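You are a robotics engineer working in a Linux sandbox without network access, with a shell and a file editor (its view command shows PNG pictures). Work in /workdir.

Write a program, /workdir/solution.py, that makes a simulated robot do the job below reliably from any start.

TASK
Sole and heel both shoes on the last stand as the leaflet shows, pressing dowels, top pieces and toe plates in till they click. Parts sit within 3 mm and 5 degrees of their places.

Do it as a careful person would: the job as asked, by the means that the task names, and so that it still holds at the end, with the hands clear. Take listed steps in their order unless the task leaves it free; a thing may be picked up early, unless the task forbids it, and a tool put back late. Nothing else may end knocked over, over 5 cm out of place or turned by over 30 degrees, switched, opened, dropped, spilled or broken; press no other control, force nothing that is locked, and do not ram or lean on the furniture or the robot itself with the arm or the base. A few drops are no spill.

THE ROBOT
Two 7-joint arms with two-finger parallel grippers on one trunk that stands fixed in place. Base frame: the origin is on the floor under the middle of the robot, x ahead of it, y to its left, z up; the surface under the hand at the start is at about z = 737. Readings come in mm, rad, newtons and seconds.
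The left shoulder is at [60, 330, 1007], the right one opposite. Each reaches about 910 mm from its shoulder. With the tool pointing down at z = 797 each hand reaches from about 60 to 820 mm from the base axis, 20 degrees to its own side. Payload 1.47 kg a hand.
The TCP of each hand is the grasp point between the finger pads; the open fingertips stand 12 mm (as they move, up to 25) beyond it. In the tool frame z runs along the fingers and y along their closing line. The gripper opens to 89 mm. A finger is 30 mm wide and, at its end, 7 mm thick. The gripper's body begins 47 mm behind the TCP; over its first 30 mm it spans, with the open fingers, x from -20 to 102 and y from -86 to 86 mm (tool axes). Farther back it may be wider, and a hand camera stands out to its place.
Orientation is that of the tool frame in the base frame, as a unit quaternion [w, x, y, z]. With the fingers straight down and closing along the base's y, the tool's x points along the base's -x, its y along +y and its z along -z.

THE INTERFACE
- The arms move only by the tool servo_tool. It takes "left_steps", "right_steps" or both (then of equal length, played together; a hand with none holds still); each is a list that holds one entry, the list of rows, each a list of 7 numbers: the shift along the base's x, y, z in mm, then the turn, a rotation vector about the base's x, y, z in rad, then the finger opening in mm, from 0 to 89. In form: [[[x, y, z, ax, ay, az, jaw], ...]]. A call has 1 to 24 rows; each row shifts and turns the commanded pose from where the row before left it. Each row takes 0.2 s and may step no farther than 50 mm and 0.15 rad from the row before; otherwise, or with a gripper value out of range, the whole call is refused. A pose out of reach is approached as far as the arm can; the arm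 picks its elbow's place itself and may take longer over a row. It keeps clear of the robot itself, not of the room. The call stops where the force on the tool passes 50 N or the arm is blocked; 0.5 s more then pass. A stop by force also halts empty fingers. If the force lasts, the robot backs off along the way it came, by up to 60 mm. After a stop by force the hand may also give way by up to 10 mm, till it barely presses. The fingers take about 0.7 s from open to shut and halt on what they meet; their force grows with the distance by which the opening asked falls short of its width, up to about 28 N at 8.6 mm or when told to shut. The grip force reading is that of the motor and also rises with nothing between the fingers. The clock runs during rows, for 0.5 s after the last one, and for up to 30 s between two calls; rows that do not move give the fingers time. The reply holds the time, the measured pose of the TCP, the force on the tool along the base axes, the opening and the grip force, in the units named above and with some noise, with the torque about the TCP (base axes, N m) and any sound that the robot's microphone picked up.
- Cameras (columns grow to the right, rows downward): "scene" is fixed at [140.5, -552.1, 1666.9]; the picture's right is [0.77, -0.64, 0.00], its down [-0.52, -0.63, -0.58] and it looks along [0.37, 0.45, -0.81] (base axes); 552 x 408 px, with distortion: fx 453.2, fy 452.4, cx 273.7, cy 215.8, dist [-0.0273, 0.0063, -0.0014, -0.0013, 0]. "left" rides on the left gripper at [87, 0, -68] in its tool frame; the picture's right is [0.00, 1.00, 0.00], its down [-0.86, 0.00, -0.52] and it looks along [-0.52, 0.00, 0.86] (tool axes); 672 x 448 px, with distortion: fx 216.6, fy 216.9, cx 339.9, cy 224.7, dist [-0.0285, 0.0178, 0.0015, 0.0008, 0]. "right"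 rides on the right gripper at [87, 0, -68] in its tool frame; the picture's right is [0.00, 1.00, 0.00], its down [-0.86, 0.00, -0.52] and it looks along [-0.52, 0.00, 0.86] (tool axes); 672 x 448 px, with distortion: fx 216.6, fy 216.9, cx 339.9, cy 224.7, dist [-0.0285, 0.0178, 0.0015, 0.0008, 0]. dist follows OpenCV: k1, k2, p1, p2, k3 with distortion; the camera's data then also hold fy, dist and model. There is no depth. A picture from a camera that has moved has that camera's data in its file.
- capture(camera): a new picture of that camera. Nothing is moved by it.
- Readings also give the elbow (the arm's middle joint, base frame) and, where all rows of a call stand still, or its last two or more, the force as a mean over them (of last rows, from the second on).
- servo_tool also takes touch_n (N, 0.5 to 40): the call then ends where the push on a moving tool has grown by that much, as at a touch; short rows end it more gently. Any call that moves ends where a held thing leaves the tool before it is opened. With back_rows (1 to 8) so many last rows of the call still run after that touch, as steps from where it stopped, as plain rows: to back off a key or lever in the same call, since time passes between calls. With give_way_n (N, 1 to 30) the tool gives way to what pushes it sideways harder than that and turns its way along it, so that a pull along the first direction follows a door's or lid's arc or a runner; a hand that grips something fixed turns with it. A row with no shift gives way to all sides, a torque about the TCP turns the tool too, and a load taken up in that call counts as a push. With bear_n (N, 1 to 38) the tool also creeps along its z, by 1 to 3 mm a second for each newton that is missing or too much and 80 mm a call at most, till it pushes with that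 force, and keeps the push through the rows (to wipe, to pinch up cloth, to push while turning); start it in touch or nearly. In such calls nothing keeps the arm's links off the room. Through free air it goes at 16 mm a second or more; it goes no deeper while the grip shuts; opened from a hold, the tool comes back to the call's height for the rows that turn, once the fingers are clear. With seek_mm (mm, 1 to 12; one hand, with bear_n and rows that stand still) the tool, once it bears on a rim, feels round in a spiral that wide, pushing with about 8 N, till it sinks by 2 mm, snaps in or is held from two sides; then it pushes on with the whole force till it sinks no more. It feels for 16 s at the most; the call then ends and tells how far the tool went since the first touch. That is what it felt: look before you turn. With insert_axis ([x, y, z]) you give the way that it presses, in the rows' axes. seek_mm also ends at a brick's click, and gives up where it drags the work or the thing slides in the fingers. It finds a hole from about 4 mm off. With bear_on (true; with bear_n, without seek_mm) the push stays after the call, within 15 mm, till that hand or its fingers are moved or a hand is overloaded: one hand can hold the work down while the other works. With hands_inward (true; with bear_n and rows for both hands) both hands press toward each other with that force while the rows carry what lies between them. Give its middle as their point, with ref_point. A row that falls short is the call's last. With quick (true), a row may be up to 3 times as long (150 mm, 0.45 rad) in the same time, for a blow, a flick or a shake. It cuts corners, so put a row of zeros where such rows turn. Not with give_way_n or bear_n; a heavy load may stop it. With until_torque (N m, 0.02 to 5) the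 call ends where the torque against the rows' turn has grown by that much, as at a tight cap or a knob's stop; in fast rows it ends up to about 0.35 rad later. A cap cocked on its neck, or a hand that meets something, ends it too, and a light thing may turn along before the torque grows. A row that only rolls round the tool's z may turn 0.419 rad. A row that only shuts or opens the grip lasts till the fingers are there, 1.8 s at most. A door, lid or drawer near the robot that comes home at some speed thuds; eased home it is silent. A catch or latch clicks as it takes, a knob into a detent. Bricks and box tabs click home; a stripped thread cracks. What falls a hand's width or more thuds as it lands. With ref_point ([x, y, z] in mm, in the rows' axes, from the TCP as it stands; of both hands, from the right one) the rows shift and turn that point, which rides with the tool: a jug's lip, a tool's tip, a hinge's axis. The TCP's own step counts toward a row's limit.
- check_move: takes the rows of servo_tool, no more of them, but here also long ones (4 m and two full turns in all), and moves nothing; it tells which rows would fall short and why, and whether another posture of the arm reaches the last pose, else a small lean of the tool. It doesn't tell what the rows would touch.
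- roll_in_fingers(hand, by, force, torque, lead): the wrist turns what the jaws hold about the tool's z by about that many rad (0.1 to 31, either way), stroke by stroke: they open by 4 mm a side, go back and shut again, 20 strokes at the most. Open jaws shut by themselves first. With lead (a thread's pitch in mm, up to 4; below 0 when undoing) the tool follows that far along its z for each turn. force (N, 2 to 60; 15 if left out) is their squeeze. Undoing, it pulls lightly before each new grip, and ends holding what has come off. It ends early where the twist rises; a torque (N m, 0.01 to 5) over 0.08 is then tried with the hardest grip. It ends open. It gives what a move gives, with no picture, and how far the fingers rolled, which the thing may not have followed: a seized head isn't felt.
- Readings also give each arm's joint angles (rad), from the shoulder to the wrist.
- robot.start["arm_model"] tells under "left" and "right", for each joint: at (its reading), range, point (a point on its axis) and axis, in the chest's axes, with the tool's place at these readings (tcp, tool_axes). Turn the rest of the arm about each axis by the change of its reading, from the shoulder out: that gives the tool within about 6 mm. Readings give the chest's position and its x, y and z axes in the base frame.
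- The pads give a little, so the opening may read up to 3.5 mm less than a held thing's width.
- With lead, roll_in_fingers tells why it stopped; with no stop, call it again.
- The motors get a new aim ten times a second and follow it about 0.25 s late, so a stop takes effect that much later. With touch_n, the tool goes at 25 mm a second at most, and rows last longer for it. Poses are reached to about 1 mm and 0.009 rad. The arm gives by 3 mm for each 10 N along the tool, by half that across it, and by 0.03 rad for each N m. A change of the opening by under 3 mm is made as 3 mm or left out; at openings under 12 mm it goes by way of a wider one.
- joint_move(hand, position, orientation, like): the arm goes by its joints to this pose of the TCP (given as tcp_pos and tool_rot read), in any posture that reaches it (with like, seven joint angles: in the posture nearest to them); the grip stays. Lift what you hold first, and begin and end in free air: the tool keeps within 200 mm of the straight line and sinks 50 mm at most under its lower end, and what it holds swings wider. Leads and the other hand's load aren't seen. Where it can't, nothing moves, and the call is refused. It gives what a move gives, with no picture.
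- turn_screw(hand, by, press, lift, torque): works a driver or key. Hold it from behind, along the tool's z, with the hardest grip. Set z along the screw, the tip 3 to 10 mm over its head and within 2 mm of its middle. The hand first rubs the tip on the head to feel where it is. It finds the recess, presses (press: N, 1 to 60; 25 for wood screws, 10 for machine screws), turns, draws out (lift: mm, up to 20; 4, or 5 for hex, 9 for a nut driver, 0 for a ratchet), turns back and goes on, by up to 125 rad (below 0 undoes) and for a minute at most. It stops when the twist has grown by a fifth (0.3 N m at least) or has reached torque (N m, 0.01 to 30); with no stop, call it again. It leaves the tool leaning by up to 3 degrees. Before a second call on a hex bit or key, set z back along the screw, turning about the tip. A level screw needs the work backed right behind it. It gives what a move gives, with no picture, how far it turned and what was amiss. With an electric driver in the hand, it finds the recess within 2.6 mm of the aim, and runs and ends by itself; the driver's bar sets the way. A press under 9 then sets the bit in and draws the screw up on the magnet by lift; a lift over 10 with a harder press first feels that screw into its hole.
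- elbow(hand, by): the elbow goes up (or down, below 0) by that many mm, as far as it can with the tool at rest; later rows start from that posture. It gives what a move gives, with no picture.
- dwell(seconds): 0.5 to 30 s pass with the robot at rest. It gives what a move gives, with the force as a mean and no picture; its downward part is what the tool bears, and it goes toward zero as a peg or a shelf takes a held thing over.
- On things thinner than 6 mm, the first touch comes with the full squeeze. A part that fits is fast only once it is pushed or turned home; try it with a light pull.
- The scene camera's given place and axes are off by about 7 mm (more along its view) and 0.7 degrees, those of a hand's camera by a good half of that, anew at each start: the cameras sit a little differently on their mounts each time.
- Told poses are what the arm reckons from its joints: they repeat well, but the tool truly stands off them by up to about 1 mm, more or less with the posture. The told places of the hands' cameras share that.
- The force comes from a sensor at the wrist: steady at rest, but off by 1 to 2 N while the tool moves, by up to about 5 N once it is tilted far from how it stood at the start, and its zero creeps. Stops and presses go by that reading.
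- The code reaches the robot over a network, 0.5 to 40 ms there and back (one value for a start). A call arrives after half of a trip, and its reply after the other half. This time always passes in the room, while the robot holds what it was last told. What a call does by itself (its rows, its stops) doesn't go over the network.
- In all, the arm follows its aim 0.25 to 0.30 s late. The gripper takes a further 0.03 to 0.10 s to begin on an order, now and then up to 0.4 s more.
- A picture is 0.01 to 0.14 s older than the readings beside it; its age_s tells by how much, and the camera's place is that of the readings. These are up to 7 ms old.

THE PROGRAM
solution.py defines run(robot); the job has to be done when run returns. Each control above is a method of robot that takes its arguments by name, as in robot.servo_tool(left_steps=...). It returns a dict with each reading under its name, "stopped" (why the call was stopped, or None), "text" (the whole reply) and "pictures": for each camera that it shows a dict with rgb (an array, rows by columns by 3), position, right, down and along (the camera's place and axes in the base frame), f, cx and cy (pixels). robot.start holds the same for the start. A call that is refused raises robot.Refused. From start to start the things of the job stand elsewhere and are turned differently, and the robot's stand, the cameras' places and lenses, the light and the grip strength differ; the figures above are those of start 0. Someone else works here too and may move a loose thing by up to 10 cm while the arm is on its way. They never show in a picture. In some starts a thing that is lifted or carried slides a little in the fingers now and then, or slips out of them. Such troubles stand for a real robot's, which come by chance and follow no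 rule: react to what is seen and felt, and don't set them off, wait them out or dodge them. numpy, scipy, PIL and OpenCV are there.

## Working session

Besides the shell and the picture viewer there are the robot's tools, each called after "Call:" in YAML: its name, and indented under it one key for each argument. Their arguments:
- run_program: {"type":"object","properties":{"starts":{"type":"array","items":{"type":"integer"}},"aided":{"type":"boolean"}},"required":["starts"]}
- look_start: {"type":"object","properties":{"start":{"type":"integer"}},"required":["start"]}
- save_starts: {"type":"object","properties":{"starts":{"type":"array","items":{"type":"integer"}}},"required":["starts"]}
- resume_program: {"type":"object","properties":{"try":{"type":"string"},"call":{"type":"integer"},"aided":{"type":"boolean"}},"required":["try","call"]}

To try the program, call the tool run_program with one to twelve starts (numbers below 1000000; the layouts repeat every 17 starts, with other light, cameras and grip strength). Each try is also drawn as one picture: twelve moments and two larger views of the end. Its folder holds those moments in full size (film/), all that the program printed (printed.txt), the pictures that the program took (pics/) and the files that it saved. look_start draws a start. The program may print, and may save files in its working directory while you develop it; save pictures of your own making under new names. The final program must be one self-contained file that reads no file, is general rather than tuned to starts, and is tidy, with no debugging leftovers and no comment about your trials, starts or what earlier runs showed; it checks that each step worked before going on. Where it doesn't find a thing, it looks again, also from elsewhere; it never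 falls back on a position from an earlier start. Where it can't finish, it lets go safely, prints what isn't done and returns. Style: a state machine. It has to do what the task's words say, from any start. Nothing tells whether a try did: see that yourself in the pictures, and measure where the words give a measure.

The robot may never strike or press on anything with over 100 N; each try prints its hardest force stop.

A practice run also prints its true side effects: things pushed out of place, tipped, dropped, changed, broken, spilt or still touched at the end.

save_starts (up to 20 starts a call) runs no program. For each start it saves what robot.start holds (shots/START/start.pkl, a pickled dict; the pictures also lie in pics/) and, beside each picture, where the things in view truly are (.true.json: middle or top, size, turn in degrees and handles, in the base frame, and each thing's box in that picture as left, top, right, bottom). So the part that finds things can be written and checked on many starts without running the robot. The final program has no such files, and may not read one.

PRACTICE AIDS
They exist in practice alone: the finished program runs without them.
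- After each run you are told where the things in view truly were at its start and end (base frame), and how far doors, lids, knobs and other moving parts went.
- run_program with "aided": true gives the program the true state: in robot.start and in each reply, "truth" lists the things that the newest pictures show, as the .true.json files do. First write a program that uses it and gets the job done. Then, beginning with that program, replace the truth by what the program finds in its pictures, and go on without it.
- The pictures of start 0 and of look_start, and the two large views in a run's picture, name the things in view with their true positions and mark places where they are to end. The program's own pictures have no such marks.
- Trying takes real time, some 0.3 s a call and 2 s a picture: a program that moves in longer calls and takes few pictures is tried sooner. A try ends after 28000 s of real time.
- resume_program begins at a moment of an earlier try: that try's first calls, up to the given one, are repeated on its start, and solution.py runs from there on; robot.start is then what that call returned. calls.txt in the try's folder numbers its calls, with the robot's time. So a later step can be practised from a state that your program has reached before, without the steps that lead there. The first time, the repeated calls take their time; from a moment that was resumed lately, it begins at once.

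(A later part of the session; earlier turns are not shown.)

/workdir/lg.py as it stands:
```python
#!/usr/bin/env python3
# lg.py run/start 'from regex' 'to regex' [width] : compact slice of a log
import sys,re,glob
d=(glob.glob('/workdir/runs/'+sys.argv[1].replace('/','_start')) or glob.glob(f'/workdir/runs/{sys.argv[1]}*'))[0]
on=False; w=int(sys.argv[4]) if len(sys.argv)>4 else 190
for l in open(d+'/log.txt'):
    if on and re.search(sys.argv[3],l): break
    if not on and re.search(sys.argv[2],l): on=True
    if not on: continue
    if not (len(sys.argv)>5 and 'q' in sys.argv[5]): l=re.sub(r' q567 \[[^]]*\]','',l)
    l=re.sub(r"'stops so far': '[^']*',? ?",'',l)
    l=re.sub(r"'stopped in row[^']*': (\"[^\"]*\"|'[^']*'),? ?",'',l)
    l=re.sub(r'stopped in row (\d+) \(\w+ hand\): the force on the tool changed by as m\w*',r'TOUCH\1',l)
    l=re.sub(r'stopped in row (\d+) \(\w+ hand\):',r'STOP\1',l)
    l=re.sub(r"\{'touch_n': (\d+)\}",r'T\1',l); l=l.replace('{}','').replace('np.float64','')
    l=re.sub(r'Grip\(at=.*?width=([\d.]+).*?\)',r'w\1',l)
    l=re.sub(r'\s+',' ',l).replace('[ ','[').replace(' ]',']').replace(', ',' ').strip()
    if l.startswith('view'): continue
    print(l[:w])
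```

```bash
cd /workdir && ./lg.py 046/11 '#610 ' '#634 ' 260 q; echo ------; ./lg.py 046/16 '#1112 ' '#1126 ' 260 q; echo -----; ./lg.py 046/3 '#488 ' '#500 ' 260
```

```text
#610 t1510 l 22 [-43.89 -42.43 -123.47] j89 T10 -> [290.5 47.1 928.0] F [-1.8 -0.5 1.2] o 88.9 g 0.0 q567 [35. -28. 49. 167. 91. -16. -177.] E11/64/215 {'left hand out of reach approached as far as the arm can': "row 2 (row 2: the arm would meet the robot's bo
#611 t1511 l elbow {'hand': 'left' 'by': 10.0} -> [290.2 47.3 927.6] F [-1.7 -0.6 1.1] o 88.9 g 0.0 q567 [40. -25. 44. 167. 90. -19. -177.] E9/59/214
#612 t1511 l elbow {'hand': 'left' 'by': 10.0} -> [290.4 47.3 927.7] F [-1.5 -0.6 1.2] o 88.9 g 0.0 q567 [40. -25. 44. 167. 90. -19. -177.] E9/59/214
#613 t1512 l elbow {'hand': 'left' 'by': 10.0} -> [290.4 47.3 927.7] F [-1.5 -0.7 1.2] o 88.9 g 0.0 q567 [40. -25. 44. 167. 90. -19. -177.] E9/59/214
>>> tight
#614 t1513 l 14 [-26.4 -24.89 -72.15] j89 T10 -> [290.2 47.2 926.4] F [-1.5 -0.5 1.3] o 88.9 g 0.0 q567 [36. -27. 48. 167. 89. -17. -176.] E11/62/215 {'left hand out of reach approached as far as the arm can': "row 1 (row 1: the arm would meet the robot's body
#615 t1514 l elbow {'hand': 'left' 'by': 10.0} -> [290.3 47.1 926.6] F [-1.5 -0.6 1.0] o 88.9 g 0.1 q567 [36. -27. 48. 167. 89. -17. -176.] E11/61/217
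#616 t1515 l elbow {'hand': 'left' 'by': 10.0} -> [290.3 47.2 926.6] F [-1.5 -0.6 1.1] o 88.9 g 0.0 q567 [36. -27. 48. 167. 89. -17. -176.] E11/61/217
#617 t1516 l elbow {'hand': 'left' 'by': 10.0} -> [290.3 47.2 926.6] F [-1.6 -0.3 1.2] o 88.9 g 0.1 q567 [36. -27. 48. 167. 89. -17. -176.] E11/61/217
#618 t1526 l 11 [32.16 -0.85 125.2] j89 T6 -> [323.0 46.5 1052.0] F [-1.7 -0.7 1.3] o 88.9 g 0.1 q567 [13. -57. 33. 160. 63. 35. -149.] E29/151/217
#619 t1528 l elbow {'hand': 'left' 'by': 42.51494408050121} -> [323.0 46.4 1052.1] F [-1.5 -0.5 0.8] o 88.9 g 0.0 q567 [29. -52. 20. 162. 44. 23. -136.] E15/76/217
#620 t1528 l elbow {'hand': 'left' 'by': 17.45118648120547} -> [322.9 46.6 1051.7] F [-1.6 -0.5 0.9] o 88.9 g 0.0 q567 [34. -51. 16. 163. 36. 21. -130.] E11/57/216
#621 t1529 l elbow {'hand': 'left' 'by': 13.570136835552148} -> [322.9 46.5 1052.1] F [-1.6 -0.8 0.9] o 88.9 g 0.1 q567 [34. -51. 16. 163. 36. 21. -130.] E11/57/217
#622 t1532 l 4 [32.06 54.15 0.] j89 T6 -> [354.6 100.0 1051.8] F [-1.7 -0.6 1.0] o 88.9 g 0.0 q567 [38. -50. -9. 161. 40. 32. -145.] E-9/48/244
#623 t1533 l elbow {'hand': 'left' 'by': 14.105111631573436} -> [354.6 100.1 1051.5] F [-1.7 -0.6 1.1] o 88.9 g 0.2 q567 [38. -50. -9. 161. 40. 32. -145.] E-9/48/244
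#624 t1534 l elbow {'hand': 'left' 'by': 14.014521858250191} -> [354.6 100.1 1051.5] F [-1.7 -0.5 1.0] o 88.9 g 0.1 q567 [38. -50. -9. 161. 40. 32. -145.] E-9/48/244
#625 t1535 l elbow {'hand': 'left' 'by': 14.014521858250191} -> [354.6 100.1 1051.5] F [-1.8 -0.5 1.1] o 88.9 g 0.0 q567 [38. -50. -9. 161. 40. 32. -145.] E-9/48/244
#626 t1537 l 2 [21.38 36.1 0.] j89 T6 -> [376.1 136.2 1051.8] F [-2.0 -0.4 1.3] o 88.9 g 0.0 q567 [42. -47. -26. 155. 36. 43. -163.] E-25/124/281
#627 t1538 l elbow {'hand': 'left' 'by': 32.23159655925224} -> [376.1 136.5 1051.8] F [-1.7 -0.6 1.1] o 88.9 g 0.0 q567 [20. -41. -9. 153. 52. 53. -175.] E-8/40/280
#628 t1547 l 9 [0. 0. -241.7] j89 T6 -> [380.9 137.9 894.3] F [-2.0 -0.6 1.1] o 88.9 g 0.1 q567 [76. -47. -67. 168. 24. 11. -175.] E-43/216/234 STOP6 the arm was blocked (forearm on somethin {'the left forearm leant on something up to 98 N': '' 'hardest press 
#629 t1548 l 2 [0. 0. 53.08] j89 T6 -> [381.1 137.8 894.6] F [-2.0 -0.7 1.0] o 88.9 g 0.1 q567 [76. -47. -67. 168. 24. 11. -174.] E-43/215/235 STOP1 the arm was blocked (forearm on somethin {'the left forearm leant on something up to 60 N': '' 'hardest press o
#630 t1549 l joint_move {'hand': 'left' 'position': [370.0 440.0 1027.0] 'orientation': [6.123233995736766e-17 1.0 0.0 0.0] 'like': [0.0 -0.5 0.0 2.1 0.0 1.4 0.0]} -> [381.9 138.0 895.3] F [-1.6 -0.8 0.8] o 88.9 g 0.1 q567 [76. -47. -67. 168. 24. 11. -174.] E-
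>>> Setback: the arm does not get there
== recover [7] dowel left call 630 real 3589
== find [7] dowel left call 630 real 3589
== plan [7] dowel left call 630 real 3589
== approach [7] dowel left call 630 real 3866
plan left cost 245 w8.0 (False 180 32 0) pick [314.72 21.29 775.18] yaw -177.2 tilt 139.0 put [502.29 -12.47 904.06] yaw -93.5 tilt 148.0
>>> HOLD l 245 8 (0 180 32 0) via set down
#631 t1581 l 2 [0. 0. 25.] j21 T10 -> [381.6 137.7 898.9] F [-1.5 -0.5 1.1] o 20.3 g 0.0 q567 [75. -47. -66. 168. 23. 11. -173.] E-42/213/234 STOP2 the arm was blocked; the commanded pose {'the left forearm leant on something up to 59 N': '' 'hardest press of 
#632 t1582 l elbow {'hand': 'left' 'by': 86.07584818083092} -> [381.7 137.7 898.9] F [-1.5 -0.4 1.2] o 20.3 g 0.1 q567 [75. -47. -66. 168. 23. 11. -173.] E-42/213/234 {'left hand out of reach approached as far as the arm can': 'row 1' 'the left forearm leant o
#633 t1583 l elbow {'hand': 'left' 'by': 86.09887527016735} -> [381.7 137.7 898.9] F [-1.4 -0.4 1.3] o 20.3 g 0.2 q567 [75. -47. -66. 168. 23. 11. -173.] E-42/213/234 {'left hand out of reach approached as far as the arm can': 'row 1' 'the left forearm leant o
------
#1112 t2432 l 2 [-3.69 -17.82 -6.35] j89 T10 -> [329.2 243.2 958.7] F [1.2 0.0 -0.2] o 88.8 g 0.1 q567 [23. -67. -7. 174. -9. 45. -68.] E-6/30/168
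#1113 t2433 l elbow {'hand': 'left' 'by': 11.097585071317098} -> [329.3 243.1 958.6] F [1.2 0.1 -0.7] o 88.8 g 0.1 q567 [23. -67. -6. 174. -9. 45. -68.] E-6/31/168
#1114 t2433 l elbow {'hand': 'left' 'by': 11.062060748487056} -> [329.4 243.1 958.7] F [1.2 0.1 -0.8] o 88.8 g 0.1 q567 [23. -67. -6. 174. -9. 45. -68.] E-6/31/168
#1115 t2434 l elbow {'hand': 'left' 'by': 11.115160206722976} -> [329.4 243.1 958.7] F [1.3 0.0 -0.9] o 88.8 g 0.2 q567 [23. -67. -6. 174. -9. 45. -68.] E-6/31/168
#1116 t2436 l 2 [-3.69 -17.82 -6.35] j89 T10 -> [325.3 225.6 952.4] F [1.0 0.4 -0.8] o 88.8 g 0.1 q567 [27. -69. -6. 177. -12. 42. -74.] E-4/23/154
#1117 t2436 l elbow {'hand': 'left' 'by': 10.351650533868451} -> [325.3 225.8 952.4] F [1.1 0.5 -0.8] o 88.8 g 0.1 q567 [27. -69. -6. 177. -12. 42. -74.] E-5/23/154
#1118 t2437 l elbow {'hand': 'left' 'by': 10.0} -> [325.3 225.8 952.4] F [1.1 0.3 -0.5] o 88.8 g 0.1 q567 [27. -69. -6. 177. -12. 42. -74.] E-5/23/154
#1119 t2438 l elbow {'hand': 'left' 'by': 10.0} -> [325.3 225.8 952.4] F [1.1 0.3 -0.7] o 88.8 g 0.1 q567 [27. -69. -6. 177. -12. 42. -74.] E-5/23/154
#1120 t2440 l 2 [-2.96 -14.26 -5.08] j89 T10 -> [326.3 223.7 949.3] F [0.7 0.6 -1.1] o 88.8 g 0.1 q567 [26. -69. -4. 178. -10. 40. -80.] E-2/9/148 STOP2 the arm was blocked (forearm on somethin {'the left forearm leant on something up to 53 N': '' 'hardest pre
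#1121 t2441 l elbow {'hand': 'left' 'by': 10.483437797242459} -> [326.2 223.6 949.4] F [0.8 0.4 -1.0] o 88.8 g 0.0 q567 [26. -69. -4. 178. -10. 40. -80.] E-2/10/148 {'hardest press of base trunk or arm so far': '53 N' 'stops so far': 1}
#1122 t2442 l elbow {'hand': 'left' 'by': 10.647003579164902} -> [326.2 223.6 949.4] F [0.7 0.4 -0.9] o 88.8 g 0.1 q567 [26. -69. -4. 178. -10. 40. -80.] E-2/10/148 {'hardest press of base trunk or arm so far': '53 N' 'stops so far': 1}
#1123 t2443 l elbow {'hand': 'left' 'by': 10.647003579164902} -> [326.2 223.6 949.4] F [0.8 0.3 -0.9] o 88.8 g 0.0 q567 [26. -69. -4. 178. -10. 40. -80.] E-2/10/148 {'hardest press of base trunk or arm so far': '53 N' 'stops so far': 1}
TRUTH [514. -77. 744.] t0
>>> Setback: STOP2 the arm was blocked (forearm on something outside); the commanded pose is now the measured one
== recover [13] pale lift right call 1123 real 4393
== find [13] pale lift right call 1123 real 4393
== search [13] pale lift right call 1123 real 4393
>>> tight
#1124 t2453 l 19 [43.8 216.5 77.6] j89 T10 -> [369.4 440.0 1026.5] F [0.9 -0.2 -0.9] o 88.8 g 0.1 q567 [-12. -30. -6. 135. -3. 75. -17.] E-4/18/366 {'hardest press of base trunk or arm so far': '53 N' 'stops so far': 1}
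#1125 t2457 r 13 [152.74 59.11 -164.57] j89 -> [522.0 -379.0 861.5] F [0.3 -1.0 0.0] o 88.8 g 0.0 q567 [21. 3. -30. 136. 20. 33. -87.] E1/7/359 {'hardest press of base trunk or arm so far': '53 N' 'stops so far': 1}
#1127 t2463 r 24 [19.61 39.2 1.43] j89 -> [540.8 -341.3 864.9] F [0.1 -0.9 0.1] o 88.8 g 0.1 q567 [41. 11. -39. 125. -3. 44. 82.] E8/35/410 {'hardest press of base trunk or arm so far': '53 N' 'stops so far': 1}
#1128 t2464 r 3 [1.63 3.27 0.12] j89 -> [542.2 -338.0 864.6] F [-0.1 -0.8 0.0] o 88.8 g 0.0 q567 [43. 13. -41. 124. -4. 46. 96.] E9/39/417 {'hardest press of base trunk or arm so far': '53 N' 'stops so far': 1}
fit mat v[201 202] q0.00 s0.00 [522.36 241.32 748.34] yaw -11.4 tilt 0.0 d [0. 0. 0.] [0. 0. 0.]
fit mat v[201 202] q0.00 s0.00 [522.36 241.32 748.34] yaw -11.4 tilt 0.0 d [0. 0. 0.] [0. 0. 0.]
fit mat v[201 202] q0.90 s0.65 [445.06 -367.2 748.35] yaw -1.3 tilt 0.1 d [-0.56 -1.4 0.] [0. -0.06 0.09]
fit mat v[201 202] q0.90 s0.65 [445.02 -367.35 748.35] yaw -1.3 tilt 0.1 d [-0.6 -1.56 0.01] [0.02 -0.07 0.09]
locate pale lift v[201 202] 2.1s
TRUTH [514. -77. 744.] t0
== find [13] pale lift right call 1129 real 4410
== search [13] pale lift right call 1129 real 4410
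#1130 t2468 r 4 [-0.33 -20.32 85.76] j89 -> [542.2 -359.0 950.8] F [0.0 -0.9 0.0] o 88.8 g 0.0 q567 [43. 4. -42. 117. -10. 60. 96.] E3/12/445 {'hardest press of base trunk or arm so far': '53 N' 'stops so far': 1}
#1132 t2470 r 11 [-39.16 67.1 -17.43] j89 -> [503.0 -291.5 933.7] F [0.0 -0.8 0.4] o 88.8 g 0.0 q567 [51. -12. -34. 139. -52. 48. 76.] E-7/35/340 {'hardest press of base trunk or arm so far': '53 N' 'stops so far': 1}
fit mat v[203 204] q0.17 s0.21 [522.6 241.5 748.38] yaw -11.3 tilt 0.0 d [0.24 0.18 0.04] [-0.01 -0.01 0.07]
fit mat v[203 204] q0.18 s0.21 [519.79 240.5 748.34] yaw -10.0 tilt 0.0 d [-2.58 -0.82 -0.] [0. 0. 1.35]
fit mat v[203 204] q0.93 s0.89 [446.49 -367.18 748.41] yaw -1.3 tilt 0.1 d [0.87 -1.38 0.07] [0.02 0.09 0.14]
fit mat v[203 204] q0.93 s0.89 [446.52 -367.23 748.42] yaw -1.2 tilt 0.1 d [0.9 -1.43 0.07] [0.03 0.1 0.14]
locate pale lift v[203 204] 5.1s
TRUTH [514. -77. 744.] t0
== find [13] pale lift right call 1133 real 4421
== search [13] pale lift right call 1133 real 4421
#1134 t2475 r 2 [-38. -42.4 26.66] j89 -> [465.7 -334.0 959.8] F [0.0 -0.4 0.2] o 88.8 g 0.1 q567 [48. -26. -37. 142. -45. 56. 59.] E-17/82/323 {'hardest press of base trunk or arm so far': '53 N' 'stops so far': 1}
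#1135 t2476 r elbow {'hand': 'right' 'by': 20.766148453549704} -> [465.8 -334.0 960.1] F [-0.1 -0.6 0.3] o 88.8 g 0.0 q567 [36. -23. -26. 142. -39. 52. 55.] E-11/54/323 {'hardest press of base trunk or arm so far': '53 N' 'stops so far': 1}
#1136 t2477 r elbow {'hand': 'right' 'by': 14.601420947477436} -> [465.8 -334.0 960.1] F [-0.2 -0.5 0.3] o 88.8 g 0.2 q567 [36. -23. -26. 142. -39. 52. 55.] E-11/55/323 {'hardest press of base trunk or arm so far': '53 N' 'stops so far': 1}
#1137 t2478 r elbow {'hand': 'right' 'by': 14.40142094747739} -> [465.8 -334.0 960.1] F [0.1 -0.8 0.2] o 88.8 g 0.0 q567 [36. -23. -26. 142. -39. 52. 55.] E-11/55/323 {'hardest press of base trunk or arm so far': '53 N' 'stops so far': 1}
#1138 t2478 r 2 [-38. -42.4 26.66] j89 -> [427.7 -375.3 986.8] F [0.3 -0.6 0.2] o 88.8 g 0.1 q567 [36. -33. -32. 142. -32. 63. 36.] E-21/99/327 {'hardest press of base trunk or arm so far': '53 N' 'stops so far': 1}
#1139 t2480 r elbow {'hand': 'right' 'by': 23.756867049759194} -> [427.8 -375.9 987.0] F [0.1 -0.8 0.0] o 88.8 g 0.2 q567 [23. -30. -22. 142. -25. 59. 30.] E-13/61/328 {'hardest press of base trunk or arm so far': '53 N' 'stops so far': 1}
#1140 t2480 r elbow {'hand': 'right' 'by': 15.718005944148672} -> [427.7 -375.9 986.9] F [0.3 -0.6 0.3] o 88.8 g 0.0 q567 [19. -29. -19. 142. -23. 59. 28.] E-11/52/327 {'hardest press of base trunk or arm so far': '53 N' 'stops so far': 1}
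#1141 t2481 r elbow {'hand': 'right' 'by': 13.714835459225014} -> [427.8 -375.9 987.1] F [0.3 -0.8 0.3] o 88.8 g 0.1 q567 [19. -29. -19. 142. -23. 59. 28.] E-11/52/328 {'hardest press of base trunk or arm so far': '53 N' 'stops so far': 1}
#1142 t2483 r 2 [-38. -42.4 26.66] j89 -> [389.3 -418.5 1013.4] F [0.3 -0.8 0.0] o 88.8 g 0.0 q567 [20. -34. -27. 138. -19. 71. 8.] E-19/90/350 {'hardest press of base trunk or arm so far': '53 N' 'stops so far': 1}
#1143 t2484 r elbow {'hand': 'right' 'by': 20.719352258115123} -> [389.4 -418.2 1013.3] F [0.2 -1.1 0.0] o 88.8 g 0.1 q567 [9. -32. -18. 138. -14. 70. 3.] E-13/59/350 {'hardest press of base trunk or arm so far': '53 N' 'stops so far': 1}
#1144 t2484 r elbow {'hand': 'right' 'by': 14.810559139316183} -> [389.4 -418.3 1013.4] F [0.1 -0.8 0.1] o 88.8 g 0.0 q567 [9. -32. -19. 138. -14. 70. 3.] E-13/59/351 {'hardest press of base trunk or arm so far': '53 N' 'stops so far': 1}
#1145 t2485 r elbow {'hand': 'right' 'by': 14.815559055192807} -> [389.4 -418.4 1013.4] F [0.0 -0.9 0.0] o 88.8 g 0.1 q567 [9. -32. -19. 138. -14. 70. 3.] E-13/59/351 {'hardest press of base trunk or arm so far': '53 N' 'stops so far': 1}
#1146 t2486 r 3 [-19. -21.2 13.33] j89 -> [370.7 -439.6 1026.7] F [0.3 -0.9 -0.1] o 88.8 g 0.0 q567 [10. -32. -23. 134. -12. 76. -7.] E-16/76/368 {'hardest press of base trunk or arm so far': '53 N' 'stops so far': 1}
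#1147 t2487 r elbow {'hand': 'right' 'by': 18.154408413942292} -> [370.9 -439.6 1026.5] F [0.2 -1.2 0.0] o 88.8 g 0.0 q567 [3. -31. -18. 134. -9. 76. -10.] E-12/56/367 {'hardest press of base trunk or arm so far': '53 N' 'stops so far': 1}
#1148 t2488 r elbow {'hand': 'right' 'by': 14.166747603730983} -> [370.9 -439.5 1026.7] F [0.2 -1.0 -0.1] o 88.8 g 0.0 q567 [3. -31. -18. 134. -9. 76. -10.] E-12/56/367 {'hardest press of base trunk or arm so far': '53 N' 'stops so far': 1}
#1149 t2489 r elbow {'hand': 'right' 'by': 14.152060110152206} -> [370.9 -439.5 1026.7] F [0.3 -0.9 -0.2] o 88.8 g 0.2 q567 [3. -31. -18. 134. -9. 76. -10.] E-12/56/367 {'hardest press of base trunk or arm so far': '53 N' 'stops so far': 1}
#1150 t2494 l 21 [1.1 -386.52 -74.07] j89 -> [371.8 53.7 952.6] F [1.0 -0.2 -0.7] o 88.8 g 0.0 q567 [18. -25. 22. 150. 31. 33. -8.] E10/48/287 {'hardest press of base trunk or arm so far': '53 N' 'stops so far': 1}
#1152 t2496 l 9 [-3.44 -4.97 0.99] j89 -> [367.9 48.6 953.6] F [0.7 0.2 -0.6] o 88.8 g 0.1 q567 [19. -26. 26. 151. 11. 30. -30.] E11/57/289 {'hardest press of base trunk or arm so far': '53 N' 'stops so far': 1}
#1153 t2497 l elbow {'hand': 'left' 'by': 15.707593323191986} -> [367.9 48.5 953.5] F [0.7 0.3 -0.5] o 88.8 g 0.1 q567 [21. -25. 24. 151. 10. 30. -29.] E11/53/289 {'hardest press of base trunk or arm so far': '53 N' 'stops so far': 1}
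#1154 t2498 l elbow {'hand': 'left' 'by': 14.538514370232406} -> [367.9 48.5 953.6] F [0.6 0.3 -0.5] o 88.8 g 0.0 q567 [21. -26. 24. 151. 10. 30. -29.] E11/53/289 {'hardest press of base trunk or arm so far': '53 N' 'stops so far': 1}
#1155 t2499 l elbow {'hand': 'left' 'by': 14.535842251379563} -> [367.9 48.5 953.6] F [0.5 0.2 -0.5] o 88.8 g 0.0 q567 [21. -26. 24. 151. 10. 30. -29.] E11/53/289 {'hardest press of base trunk or arm so far': '53 N' 'stops so far': 1}
fit mat v[205 206] q0.93 s0.66 [522.06 241.27 748.37] yaw -11.4 tilt 0.0 d [-0.3 -0.05 0.03] [-0.02 -0.02 -0.04]
fit mat v[205 206] q0.91 s0.66 [521.88 240.51 748.54] yaw -11.4 tilt 0.0 d [-0.48 -0.8 0.2] [0. -0.01 -0.06]
< truncated lines 97-2147 >
...5 2.11 -4.63] j28 -> [613.2 -26.9 942.4] F [-0.1 0.4 0.4] o 39.9 g 27.9 E-7/16/584
== align [18] toe plate right call 1233 real 6166
fit toe plate v[264] q0.71 s0.72 [618.88 -26.19 924.04] yaw 6.9 tilt 0.2 d [0.58 0.08 -0.53] [-0.01 -0.04 -0.14]
fit toe plate v[264] q0.93 s0.72 [618.33 -26.23 922.89] yaw 6.9 tilt 0.4 d [0.01 0.03 -0.7] [-0.07 0.53 -0.06]
fit toe plate v[264] q0.93 s0.72 [618.31 -26.24 922.85] yaw 6.9 tilt 0.4 d [-0.01 0.03 1.27] [-0.08 0.57 -0.06]
fit toe plate v[264] q0.93 s0.72 [618.29 -26.24 922.81] yaw 6.9 tilt 0.4 d [-0.04 0.03 3.23] [-0.08 0.61 -0.06]
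fit toe plate v[264] q0.93 s0.72 [618.79 -26.06 923.36] yaw 7.0 tilt 1.3 d [0.43 0.2 -1.24] [-0.11 1.48 -0.03]
fit toe plate v[264] q0.94 s0.73 [617.64 -26.23 921.98] yaw 7.0 tilt 2.4 d [-0.75 0.04 0.36] [-0.27 2.54 0.03]
fit toe plate v[264] q0.94 s0.73 [617.78 -26.2 922.15] yaw 7.0 tilt 2.2 d [4.35 0.71 -0.46] [-0.25 2.39 0.03]
fit toe plate v[264] q0.94 s0.72 [618.24 -26.14 922.7] yaw 7.0 tilt 1.9 d [-5.09 -0.52 0.08] [-0.19 2.04 -0.01]
>>> slid [0.01 0.03 -1.7] [-0. -0.54 0.06]
fit sole v[264] q0.80 s0.39 [408.6 -46.18 877.4] yaw 6.7 tilt 0.1 d [-0.44 0.53 0.32] [-0.01 0.08 0.05]
fit sole v[264] q0.68 s0.39 [408.35 -45.61 876.96] yaw 6.2 tilt 0.0 d [-0.87 2.91 0.] [0.04 0.02 1.07]
fit sole v[264] q0.80 s0.39 [408.56 -46.19 877.37] yaw 6.8 tilt 0.1 d [-0.14 -2.05 0.31] [-0.02 0.07 -1.42]
== insert [18] toe plate right call 1234 real 6167
#1235 t3015 r 4 [-1.3 0.5 -12.06] j28 T6 -> [611.5 -26.5 930.8] F [0.1 0.3 0.1] o 39.9 g 28.1 E-8/20/579
#1236 t3016 r 3 [-0.03 0.04 -0.42] j28 T6 -> [611.6 -26.6 929.7] F [0.1 0.4 0.3] o 39.9 g 27.8 E-8/20/577
#1237 t3018 r 3 [-0.09 0.1 0.24] j28 T6 -> [611.6 -26.6 930.6] F [0.2 0.3 0.1] o 39.9 g 28.0 E-8/20/577
#1238 t3019 r 3 [-0.09 0.1 -0.3] j28 T6 -> [611.7 -26.4 930.1] F [-0.1 0.5 -0.1] o 39.9 g 28.0 E-8/20/579
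#1239 t3021 r 8 [0. 0. -7.5] j28 T4 -> [611.8 -26.4 922.6] F [0.1 0.3 0.1] o 39.9 g 27.8 E-8/20/577
#1240 t3023 r 6 [0. 0. -10.] j28 T8 -> [612.3 -26.3 917.1] F [-1.4 -1.4 6.1] o 39.9 g 27.8 E-8/21/574
>>> short toe plate 1.5
== release [18] toe plate right call 1240 real 6177
#1241 t3026 r 7 [0. 0. 0.] j53 -> [611.9 -26.3 916.9] F [0.2 0.4 0.3] o 53.2 g 0.1 E-8/21/574
#1242 t3028 r 4 [0. 0. 22.] j53 -> [611.8 -26.6 934.7] F [-0.1 0.3 -0.1] o 53.2 g 0.0 E-8/19/579
== inspect [18] toe plate right call 1242 real 6180
#1243 t3029 r 5 [-36.91 -8.2 17.29] j89 -> [574.4 -35.3 951.6] F [0.0 0.3 0.3] o 88.9 g 0.1 E-3/10/456
#1245 t3032 r 8 [-3.83 -6.49 -4.96] j89 -> [571.2 -41.1 947.0] F [0.4 0.2 0.1] o 88.9 g 0.0 E-2/8/440
fit toe plate v[265 266] q0.94 s1.00 [617.28 -25.99 898.49] yaw 6.4 tilt 0.1 d [0.61 -0.21 1.39] [-0.05 0.02 -0.29]
fit toe plate v[265 266] q0.94 s1.00 [617.28 -25.99 898.48] yaw 6.4 tilt 0.1 d [0.62 0.06 1.38] [-0.05 0.02 14.69]
fit toe plate v[265 266] q0.94 s1.00 [617.28 -25.98 898.5] yaw 6.5 tilt 0.1 d [0.68 -0.47 1.39] [-0.06 0.01 -15.27]
fit sole v[266] q0.91 s0.42 [408.63 -46.19 876.96] yaw 6.6 tilt 0.0 d [-0.39 0.29 -0.04] [0.01 0.04 -0.08]
fit sole v[266] q0.40 s0.43 [409.98 -44.42 875.69] yaw 4.5 tilt 0.1 d [1.04 1.04 -1.28] [0.07 0.03 -0.66]
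fit sole v[266] q0.37 s0.38 [406.34 -48.39 877.67] yaw 8.7 tilt 0.0 d [-2.84 -0.76 0.66] [-0.04 0.03 0.56]
>>> seen 0.94 [0.55 0.27 2.66] [-0.08 0.06 -0.16]
== press [18] toe plate right call 1246 real 6184
#1247 t3034 r 8 [40.58 14.25 -8.7] j0 -> [611.9 -26.6 937.8] F [0.1 0.0 0.1] o 0.0 g 23.1 E-8/19/583
#1248 t3036 r 5 [0. 0. -4.] j0 -> [612.1 -26.6 934.2] F [-0.3 -0.1 -0.2] o 0.0 g 22.2 E-7/19/581
#1249 t3038 r 10 [-0.26 -0.2 -19.92] j0 T4 -> [612.3 -26.5 922.0] F [0.3 -0.2 0.8] o 0.0 g 22.3 E-7/19/578 TOUCH9
>>> before 1.7
#1250 t3040 r 10 [0. 0. 0.] j0 {'bear_n': 14 'give_way_n': 1} -> [612.1 -26.7 921.7] F [-0.5 0.1 14.3] o 0.0 g 21.9 E-7/19/574
#1251 t3043 r 10 [0. 0. 0.] j0 {'bear_n': 26 'give_way_n': 1} -> [611.5 -27.2 921.2] F [0.7 -0.1 25.0] o 0.0 g 22.0 E-7/19/568
#1252 t3046 r 10 [0. 0. 0.] j0 {'bear_n': 38 'give_way_n': 1} -> [611.5 -27.3 920.2] F [-1.0 -0.5 37.6] o 0.0 g 22.1 E-7/19/569 {'heard': 'snap' }
>>> pressed 1 38 -0.1
#1253 t3047 r 2 [8.33 4.57 40.6] j0 -> [612.7 -27.4 927.7] F [-0.1 0.3 -0.2] o 0.0 g 22.6 E-7/18/584
== next_step [18] toe plate right call 1253 real 6205
== find [19] toe plate left call 1253 real 6205
== plan [19] toe plate left call 1253 real 6205
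>>> Setback: there is no way to take the toe plate
== recover [19] toe plate left call 1253 real 6227
== find [19] toe plate left call 1253 real 6227
== search [19] toe plate left call 1253 real 6228
#1254 t3074 r 24 [-223.94 -380.77 91.57] j0 -> [389.6 -409.5 1019.6] F [-0.2 0.0 0.1] o 0.0 g 22.3 E-5/21/369
#1255 t3075 r 3 [-18.66 -31.73 7.63] j0 -> [370.6 -440.5 1027.2] F [0.0 0.3 0.3] o 0.0 g 22.7 E-7/31/368
#1256 t3081 l 24 [142. -421.26 -89.05] j89 -> [511.5 16.6 937.9] F [-0.1 -1.7 -0.9] o 88.9 g 0.0 E-7/25/495
#1257 t3082 l 3 [11.83 -35.1 -7.42] j89 -> [523.3 -17.9 930.6] F [-0.2 -1.2 -1.0] o 88.9 g 0.0 E-9/31/518
#1259 t3085 l 11 [14.79 -28.07 -2.55] j89 -> [538.3 -45.6 927.7] F [-0.3 -1.4 -0.4] o 88.9 g 0.0 E-5/15/519
fit mat v[267 268] q0.04 s0.10 [529.89 350.87 755.05] yaw 20.3 tilt 0.0 d [-0.05 -0.02 0.] [-0. 0. -0.]
fit mat v[267 268] q0.04 s0.10 [529.84 350.85 755.04] yaw 20.3 tilt 0.0 d [-0.1 -0.04 0.] [-0. 0. -0.]
fit mat v[267 268] q0.50 s0.87 [540.88 -262.27 755.55] yaw 7.9 tilt 0.1 d [-1.11 -1.11 0.12] [-0.06 -0. -0.22]
fit mat v[267 268] q0.46 s0.87 [540.52 -263.92 755.39] yaw 7.7 tilt 0.0 d [-1.47 -2.75 -0.04] [0. -0.02 -0.43]
locate toe plate v[267 268] 2.1s [561.34 -15.06 755.92] yaw 48.5 tilt 53.0
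TRUTH [567. -8. 755.] t59
>>> FOUND [157. -45. -116.] t53/59 err [-4. -5. 1.]
== find [19] toe plate left call 1260 real 6254
== plan [19] toe plate left call 1260 real 6254
>>> Setback: there is no way to take the toe plate
== recover [19] toe plate left call 1260 real 6276
== find [19] toe plate left call 1260 real 6276
== search [19] toe plate left call 1260 real 6276
#1261 t3114 l 24 [-144.17 416.31 85.03] j89 -> [393.8 369.4 1012.0] F [-0.3 -1.3 -0.6] o 88.9 g 0.1 E-9/42/358
#1262 t3115 l 5 [-24.03 69.39 14.17] j89 -> [370.1 438.6 1025.4] F [-0.3 -0.9 -0.3] o 88.9 g 0.0 E-15/70/366
#1263 t3116 l elbow {'hand': 'left' 'by': 16.696201958568054} -> [370.1 438.7 1025.2] F [-0.2 -0.8 -0.8] o 88.9 g 0.1 E-13/61/366
#1264 t3117 l elbow {'hand': 'left' 'by': 14.675247077838549} -> [370.1 438.6 1025.3] F [-0.5 -1.0 -0.7] o 88.9 g 0.1 E-13/61/366
#1265 t3118 l elbow {'hand': 'left' 'by': 14.661906297519408} -> [370.1 438.6 1025.3] F [-0.2 -0.8 -0.7] o 88.9 g 0.0 E-13/61/366
#1266 t3123 r 23 [156.94 377.76 -69.79] j89 -> [526.9 -62.0 957.1] F [0.2 0.1 0.0] o 88.9 g 0.2 E0/0/399
#1268 t3125 r 8 [4.22 7.56 5.66] j89 -> [531.0 -55.1 961.8] F [0.2 0.1 0.3] o 88.9 g 0.0 E-0/2/415
fit mat v[269 270] q0.63 s0.58 [529.01 352.21 755.34] yaw 20.4 tilt 0.0 d [-0.92 1.32 0.3] [0.02 -0.03 0.07]
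fit mat v[269 270] q0.62 s0.58 [528.69 353.28 755.22] yaw 20.3 tilt 0.1 d [-1.24 2.39 0.18] [-0.02 -0.06 0.07]
fit mat v[269 270] q0.78 s0.61 [542.05 -261.99 755.63] yaw 8.0 tilt 0.0 d [0.05 -0.83 0.2] [0.03 0.02 -0.11]
fit mat v[269 270] q0.74 s0.61 [541.74 -264.03 755.43] yaw 7.8 tilt 0.1 d [-0.25 -2.86 -0.01] [0.1 0.01 -0.33]
locate toe plate v[269 270] 1.5s [615.34 -26.8 898.61] yaw 5.3 tilt 36.5
TRUTH [567. -8. 755.] t59
== find [19] toe plate left call 1269 real 6302
== search [19] toe plate left call 1269 real 6302
#1270 t3132 r 23 [-160.9 -384.8 65.1] j89 -> [370.6 -440.3 1028.4] F [0.1 0.7 0.2] o 88.9 g 0.0 E-7/31/369
#1271 t3138 l 24 [177.39 -408.79 -84.66] j89 -> [548.1 30.2 942.2] F [0.1 -0.5 -0.3] o 88.9 g 0.0 E-1/4/515
#1272 t3139 l 3 [14.78 -34.07 -7.06] j89 -> [562.2 -3.6 934.8] F [-0.3 -0.6 -0.7] o 88.9 g 0.1 E-2/5/536
#1274 t3142 l 9 [27.97 5.37 15.81] j89 -> [591.0 1.9 950.7] F [-0.1 -0.7 -0.4] o 88.9 g 0.0 E-4/11/554
fit mat v[271 272] q0.57 s0.25 [529.5 350.9 755.1] yaw 20.2 tilt 0.0 d [-0.44 0.01 0.06] [0.01 0.03 -0.05]
fit mat v[271 272] q0.56 s0.25 [529.21 350.89 755.06] yaw 20.1 tilt 0.0 d [-0.73 0.01 0.02] [0.01 0.02 -0.15]
fit mat v[271 272] q0.62 s0.94 [541.85 -263.56 755.67] yaw 7.9 tilt 0.0 d [-0.14 -2.4 0.24] [0.01 0.02 -0.19]
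fit mat v[271 272] q0.62 s0.94 [540.07 -264.49 755.46] yaw 7.9 tilt 0.0 d [-1.92 -3.33 0.03] [0. -0.05 -0.19]
locate toe plate v[271 272] 2.9s
TRUTH [567. -8. 755.] t59
== find [19] toe plate left call 1275 real 6316
== search [19] toe plate left call 1275 real 6316
#1276 t3146 l 3 [37.27 13.39 -8.6] j89 -> [627.7 15.6 942.3] F [-0.1 -0.2 -1.0] o 88.9 g 0.1 E-7/12/614
#1278 t3148 l 9 [-38.85 35. -1.76] j89 -> [588.5 51.3 940.8] F [0.1 -0.6 -0.3] o 88.9 g 0.0 E0/1/535
fit mat v[273 274] q0.68 s0.32 [529.63 351.09 755.13] yaw 20.2 tilt 0.0 d [-0.31 0.2 0.08] [0. 0.02 -0.05]
fit mat v[273 274] q0.68 s0.32 [529.56 351.1 755.11] yaw 20.2 tilt 0.0 d [-0.38 0.22 0.06] [0.01 0.02 -0.05]
fit mat v[273 274] q0.57 s0.93 [541.86 -262.51 755.52] yaw 7.9 tilt 0.1 d [-0.13 -1.34 0.08] [0.06 0.03 -0.23]
fit mat v[273 274] q0.62 s0.93 [541.44 -262.89 755.41] yaw 7.8 tilt 0.1 d [-0.55 -1.72 -0.03] [0.05 -0.01 -0.29]
locate toe plate v[273 274] 1.7s
TRUTH [567. -8. 755.] t59
== find [19] toe plate left call 1279 real 6322
== search [19] toe plate left call 1279 real 6322
#1280 t3152 l 9 [90.08 -10.78 -49.23] j89 -> [678.4 40.6 890.9] F [-0.3 -0.7 -0.4] o 88.9 g 0.0 E3/5/613
#1282 t3158 l 23 [14.93 80.73 -0.34] j89 -> [693.6 121.3 890.8] F [-0.3 -0.8 -0.4] o 88.9 g 0.0 E-14/34/587
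fit mat v[275 276] q0.72 s0.51 [529.49 350.73 755.09] yaw 20.3 tilt 0.1 d [-0.45 -0.16 0.05] [-0.04 0.04 -0.]
fit mat v[275 276] q0.72 s0.51 [529.44 350.72 755.08] yaw 20.3 tilt 0.0 d [-0.5 -0.17 0.04] [-0.04 0.03 -0.01]
fit mat v[275 276] q0.54 s0.36 [541.23 -262.43 755.6] yaw 8.1 tilt 0.0 d [-0.76 -1.27 0.17] [0.02 -0.02 -0.02]
fit mat v[275 276] q0.55 s0.36 [540.04 -263.75 755.42] yaw 7.9 tilt 0.0 d [-1.95 -2.58 -0.01] [0. -0.01 -0.21]
locate toe plate v[275 276] 0.8s
TRUTH [567. -8. 755.] t59
== find [19] toe plate left call 1283 real 6330
== search [19] toe plate left call 1283 real 6330
#1284 t3162 l 12 [-17.27 20.44 53.38] j89 -> [677.4 142.6 944.4] F [0.2 -1.3 -0.4] o 88.9 g 0.1 E-9/33/502
#1286 t3165 l 12 [10.02 -61.05 12.31] j89 -> [686.3 81.1 956.4] F [-0.2 -0.9 -0.3] o 88.9 g 0.0 E-19/43/592
fit mat v[277 278] q0.64 s0.57 [529.2 350.77 755.08] yaw 20.2 tilt 0.0 d [-0.74 -0.11 0.04] [0.01 -0.01 -0.05]
fit mat v[277 278] q0.64 s0.57 [529.12 350.81 755.06] yaw 20.2 tilt 0.0 d [-0.82 -0.07 0.02] [0.02 -0.02 -0.06]
fit mat v[277 278] q0.59 s0.60 [541.66 -262.69 755.7] yaw 8.0 tilt 0.0 d [-0.33 -1.53 0.27] [-0.05 -0.02 -0.12]
fit mat v[277 278] q0.64 s0.60 [539.61 -265.54 755.42] yaw 8.0 tilt 0.1 d [-2.37 -4.38 -0.01] [-0.05 -0.07 -0.07]
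locate toe plate v[277 278] 1.8s
TRUTH [567. -8. 755.] t59
== find [19] toe plate left call 1287 real 6338
== search [19] toe plate left call 1287 real 6338
#1288 t3170 l 13 [-48.69 80.01 -86.46] j89 -> [638.3 160.7 869.8] F [0.0 -0.3 0.0] o 88.9 g 0.0 E-21/58/562
#1290 t3173 l 11 [-36.31 46.3 -19.46] j89 -> [601.9 207.7 851.0] F [0.0 -0.9 -0.6] o 88.9 g 0.1 E-15/61/443
#1291 t3174 l elbow {'hand': 'left' 'by': 17.573300495720105} -> [602.1 207.4 851.1] F [0.0 -0.6 -0.7] o 88.9 g 0.0 E-12/49/443
fit mat v[279 280] q0.79 s0.52 [529.22 351.48 755.16] yaw 20.3 tilt 0.1 d [-0.72 0.58 0.11] [-0.07 0.01 0.01]
fit mat v[279 280] q0.79 s0.52 [529.14 351.57 755.14] yaw 20.3 tilt 0.1 d [-0.8 0.68 0.09] [-0.07 -0. 0.02]
fit mat v[279 280] q0.00 s0.20 [541.98 -261.07 755.42] yaw 8.1 tilt 0.0 d [-0.01 0.09 -0.01] [-0. 0. 0.01]
fit mat v[279 280] q0.17 s0.20 [542.59 -265.52 755.44] yaw 7.8 tilt 0.0 d [0.6 -4.35 0.] [0. -0. -0.31]
locate toe plate v[279 280] 0.0s
TRUTH [567. -8. 755.] t59
== find [19] toe plate left call 1292 real 6344
== search [19] toe plate left call 1292 real 6344
#1293 t3177 l 7 [-10.79 1.36 92.44] j89 -> [590.8 208.4 943.4] F [-0.1 -1.0 -0.5] o 88.9 g 0.1 E-2/8/412
#1295 t3180 l 12 [16.15 -61.5 13.51] j89 -> [607.3 147.2 956.6] F [0.0 -0.5 -0.8] o 88.9 g 0.0 E-10/37/508
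fit mat v[281 282] q0.86 s0.75 [529.51 351.15 754.99] yaw 20.2 tilt 0.1 d [-0.43 0.26 -0.05] [-0.12 0.01 -0.08]
fit mat v[281 282] q0.85 s0.75 [529.48 351.21 754.98] yaw 20.2 tilt 0.1 d [-0.46 0.32 -0.07] [-0.12 0. -0.09]
fit mat v[281 282] q0.64 s0.50 [541.84 -262.55 755.67] yaw 7.9 tilt 0.0 d [-0.15 -1.39 0.23] [0.03 0.02 -0.23]
fit mat v[281 282] q0.65 s0.50 [541.79 -263.9 755.49] yaw 7.8 tilt 0.1 d [-0.2 -2.73 0.06] [0.04 0.05 -0.31]
locate toe plate v[281 282] 0.8s
TRUTH [567. -8. 755.] t59
== find [19] toe plate left call 1296 real 6349
== search [19] toe plate left call 1296 real 6349
#1297 t3186 l 21 [-237.2 292.9 70.3] j89 -> [369.4 439.1 1026.6] F [0.1 -1.0 -0.7] o 88.9 g 0.1 E9/43/366
#1298 t3190 r 21 [197.74 339.03 -72.06] j89 -> [568.5 -100.1 956.5] F [0.4 0.1 0.1] o 88.9 g 0.0 E-0/1/419
#1300 t3193 r 8 [5.67 9.38 7.12] j89 -> [574.3 -89.9 964.1] F [0.4 0.2 0.2] o 88.9 g 0.1 E-1/3/443
fit mat v[283 284] q0.62 s0.55 [529.45 352.53 755.3] yaw 20.4 tilt 0.1 d [-0.49 1.65 0.25] [0.06 0. 0.16]
fit mat v[283 284] q0.62 s0.55 [529.22 353.94 755.11] yaw 20.5 tilt 0.0 d [-0.72 3.06 0.07] [0.04 -0. 0.2]
fit mat v[283 284] q0.86 s0.68 [542.07 -261.43 755.66] yaw 8.0 tilt 0.0 d [0.07 -0.27 0.22] [-0.05 0. -0.16]
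fit mat v[283 284] q0.87 s0.68 [541.79 -263.58 755.4] yaw 7.8 tilt 0.1 d [-0.21 -2.41 -0.03] [0.1 0.03 -0.32]
locate toe plate v[283 284] 1.4s [617.85 -26.39 897.13] yaw 6.4 tilt 0.0
TRUTH [567. -8. 755.] t59
== find [19] toe plate left call 1301 real 6360
== search [19] toe plate left call 1301 real 6360
#1302 t3197 r 7 [67.66 7.55 -53.82] j89 -> [641.8 -82.6 909.4] F [0.0 0.3 0.5] o 88.9 g 0.1 E-7/13/607
#1304 t3199 r 7 [-7.39 -53.1 -68.42] j89 -> [634.5 -135.9 840.9] F [0.1 0.1 -0.1] o 88.9 g 0.1 E-12/32/573
fit mat v[285 286] q0.01 s0.11 [529.94 350.89 755.05] yaw 20.3 tilt 0.0 d [-0. 0.01 0.] [-0. -0. -0.]
fit mat v[285 286] q0.04 s0.10 [528.45 353.59 755.05] yaw 19.8 tilt 0.0 d [-1.49 2.71 0.] [-0. 0. -0.48]
fit mat v[285 286] q0.70 s0.61 [541.94 -261.82 755.71] yaw 8.0 tilt 0.1 d [-0.06 -0.65 0.28] [0.08 0.05 -0.15]
fit mat v[285 286] q0.77 s0.61 [540.25 -261.79 755.64] yaw 7.9 tilt 0.0 d [-1.74 -0.63 0.21] [0.02 -0.04 -0.2]
locate toe plate v[285 286] 1.9s [560.86 -12.19 756.55] yaw 48.2 tilt 53.1
TRUTH [567. -8. 755.] t59
>>> FOUND [156. -42. -116.] t53/59 err [-5. -2. 1.]
== find [19] toe plate left call 1305 real 6366
== plan [19] toe plate left call 1305 real 6366
>>> Setback: there is no way to take the toe plate
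== recover [19] toe plate left call 1305 real 6388
== find [19] toe plate left call 1305 real 6388
== give_up [19] toe plate left call 1305 real 6388
>>> GIVE UP
== finish [20] [] call 1305 real 6388
#1306 t3227 r 24 [-264.4 -304. 186.] j89 -> [370.0 -441.1 1028.4] F [-0.3 0.2 0.0] o 88.9 g 0.1 E1/3/370
#1307 t3228 r 1 [0. 0. 0.] j89 -> [370.5 -440.5 1028.1] F [0.1 0.2 0.2] o 88.9 g 0.0 E1/3/370
>>> calls 1307 pics 286 real 6404
```

```bash
cd /workdir && ./lg.py 046/16 '#1075 ' '#1113 ' 170 q | grep -v elbow | grep -v '^fit' | head -40; echo; ./lg.py 046/11 '#600 ' '#611 ' 170 q | grep -v elbow | grep -v '^fit' | head -20; echo;  grep -E '#49[0-6] ' runs/046_start3/log.txt | cut -c1-330
```

```text
#1075 t2378 r 24 [-105.76 -54.56 25.] j89 -> [383.8 -90.2 941.7] F [0.3 -0.6 0.3] o 88.8 g 0.0 q567 [75. -17. -28. 139. -34. 56. 1.] E-9/42/342
#1076 t2382 r 17 [-67.3 -34.72 -27.8] j89 -> [316.4 -125.2 915.1] F [0.1 -0.7 0.1] o 88.8 g 0.0 q567 [86. -30. -27. 155. -52. 64. -59.] E-14/72/260
#1081 t2390 r 24 [-60.19 25.74 -79.44] j89 -> [257.2 -100.4 834.5] F [0.0 -0.9 0.6] o 88.8 g 0.0 q567 [71. 6. 6. 142. -40. 73. 64.] E-1/3/332
#1082 t2391 r 1 [0. 0. 0.] j89 -> [257.1 -100.2 834.8] F [0.0 -0.8 0.8] o 88.8 g 0.1 q567 [71. 6. 6. 142. -40. 73. 64.] E-1/3/332
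locate pale lift v[199 200] 8.2s
TRUTH [514. -77. 744.] t0
== find [13] pale lift right call 1083 real 4359
== search [13] pale lift right call 1083 real 4359
#1084 t2397 r 10 [51.32 -154.41 87.36] j89 -> [307.6 -254.1 921.8] F [-0.2 -1.0 0.2] o 88.8 g 0.1 q567 [57. -47. -16. 164. -42. 71. 35.] E-13/68/217
#1088 t2400 r 2 [10.26 -30.88 17.47] j89 -> [318.2 -284.8 940.1] F [0.0 -0.6 0.3] o 88.8 g 0.0 q567 [50. -52. -19. 162. -40. 72. 31.] E-17/90/222
#1092 t2404 r 2 [10.26 -30.88 17.47] j89 -> [328.5 -315.8 956.9] F [0.1 -0.4 0.2] o 88.8 g 0.0 q567 [39. -52. -19. 160. -35. 71. 25.] E-18/93/237
#1096 t2408 r 2 [10.26 -30.88 17.47] j89 -> [338.6 -345.1 974.2] F [0.2 -0.7 0.3] o 88.8 g 0.1 q567 [29. -50. -19. 155. -29. 70. 19.] E-19/94/259
#1100 t2412 r 2 [10.26 -30.88 17.47] j89 -> [348.4 -376.9 991.8] F [0.1 -0.7 0.1] o 88.8 g 0.0 q567 [18. -45. -18. 150. -21. 70. 9.] E-16/81/290
#1104 t2416 r 5 [20.53 -61.76 34.95] j89 -> [369.6 -437.8 1026.5] F [0.2 -1.2 0.2] o 88.8 g 0.0 q567 [11. -33. -24. 135. -13. 76. -6.] E-17/80/365
>>> tight
#1108 t2428 l 13 [-36.95 -178.21 -63.55] j89 T10 -> [332.5 260.8 964.5] F [0.5 0.3 -0.9] o 88.8 g 0.1 q567 [19. -65. -7. 171. -6. 49. -61.] E-7/36/184
#1112 t2432 l 2 [-3.69 -17.82 -6.35] j89 T10 -> [329.2 243.2 958.7] F [1.2 0.0 -0.2] o 88.8 g 0.1 q567 [23. -67. -7. 174. -9. 45. -68.] E-6/30/168

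#601 t1500 l 2 [-3.9 -3.94 -0.] j89 T10 -> [301.1 58.7 933.9] F [-1.1 -1.0 0.8] o 88.9 g 0.0 q567 [34. -34. 42. 166. 104. -6. -163.] E16/88/280
#605 t1504 l 2 [-6.68 -6.75 0.] j89 T10 -> [294.3 51.7 934.2] F [-1.6 -0.3 1.1] o 88.9 g 0.0 q567 [34. -31. 46. 164. 105. -11. -161.] E11/57/237
#609 t1509 l 24 [-38.13 -38.56 0.] j89 T10 -> [291.1 49.0 933.1] F [-1.6 -0.4 0.9] o 88.9 g 0.0 q567 [69. -21. 15. 166. 90. -30. -176.] E-2/78/213 {'left hand out of reac
>>> tight
#610 t1510 l 22 [-43.89 -42.43 -123.47] j89 T10 -> [290.5 47.1 928.0] F [-1.8 -0.5 1.2] o 88.9 g 0.0 q567 [35. -28. 49. 167. 91. -16. -177.] E11/64/215 {'left hand out of

   #491 t1344 r 7 [-60.23  27.58 -36.8 ] j53  -> [448.0, -120.2, 785.6] F [0.2, -0.2, 0.0] o 52.8 g 0.0 q567 [ -23.   21.   36.  137.   60.   39. -138.] E-12/57/359  
   #493 t1346 r 6 [ -0.19   8.91 -14.83] j53 {'touch_n': 5} -> [448.5, -111.2, 773.0] F [-0.2, -0.4, -0.3] o 52.8 g 0.0 q567 [ -29.   31.   37.  133.   65.   46. -150.] E-18/83/375 stopped in row 6 (right hand): the force on the tool changed by as muc {'stopped in row 6 (right hand)': "the force on the tool changed by as much as
   #494 t1348 r 5 [0. 0. 0.] j0  -> [450.5, -115.5, 773.9] F [-0.5, -1.1, 1.1] o 0.0 g 16.0 q567 [ -29.   31.   36.  133.   65.   46. -149.] E-18/81/376 stopped in row 2 (right hand): the force on the tool passed its limit  {'stops so far': '1, the hardest at 104 N', 'stopped in row 2 (right hand)': 'the force on the tool passed
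   #495 t1351 r 12 [0. 0. 0.] j53  -> [450.9, -115.4, 773.7] F [-0.1, -0.1, -0.7] o 53.2 g 0.0 q567 [ -29.   31.   36.  133.   65.   46. -149.] E-18/82/376  {'stops so far': '1, the hardest at 104 N'}
   #496 t1352 r 4 [ 0.  0. 22.] j53  -> [451.0, -115.4, 795.2] F [-0.2, -0.1, -0.3] o 53.2 g 0.0 q567 [ -30.   27.   37.  134.   65.   48. -147.] E-16/73/371  {'stops so far': '1, the hardest at 104 N'}
```

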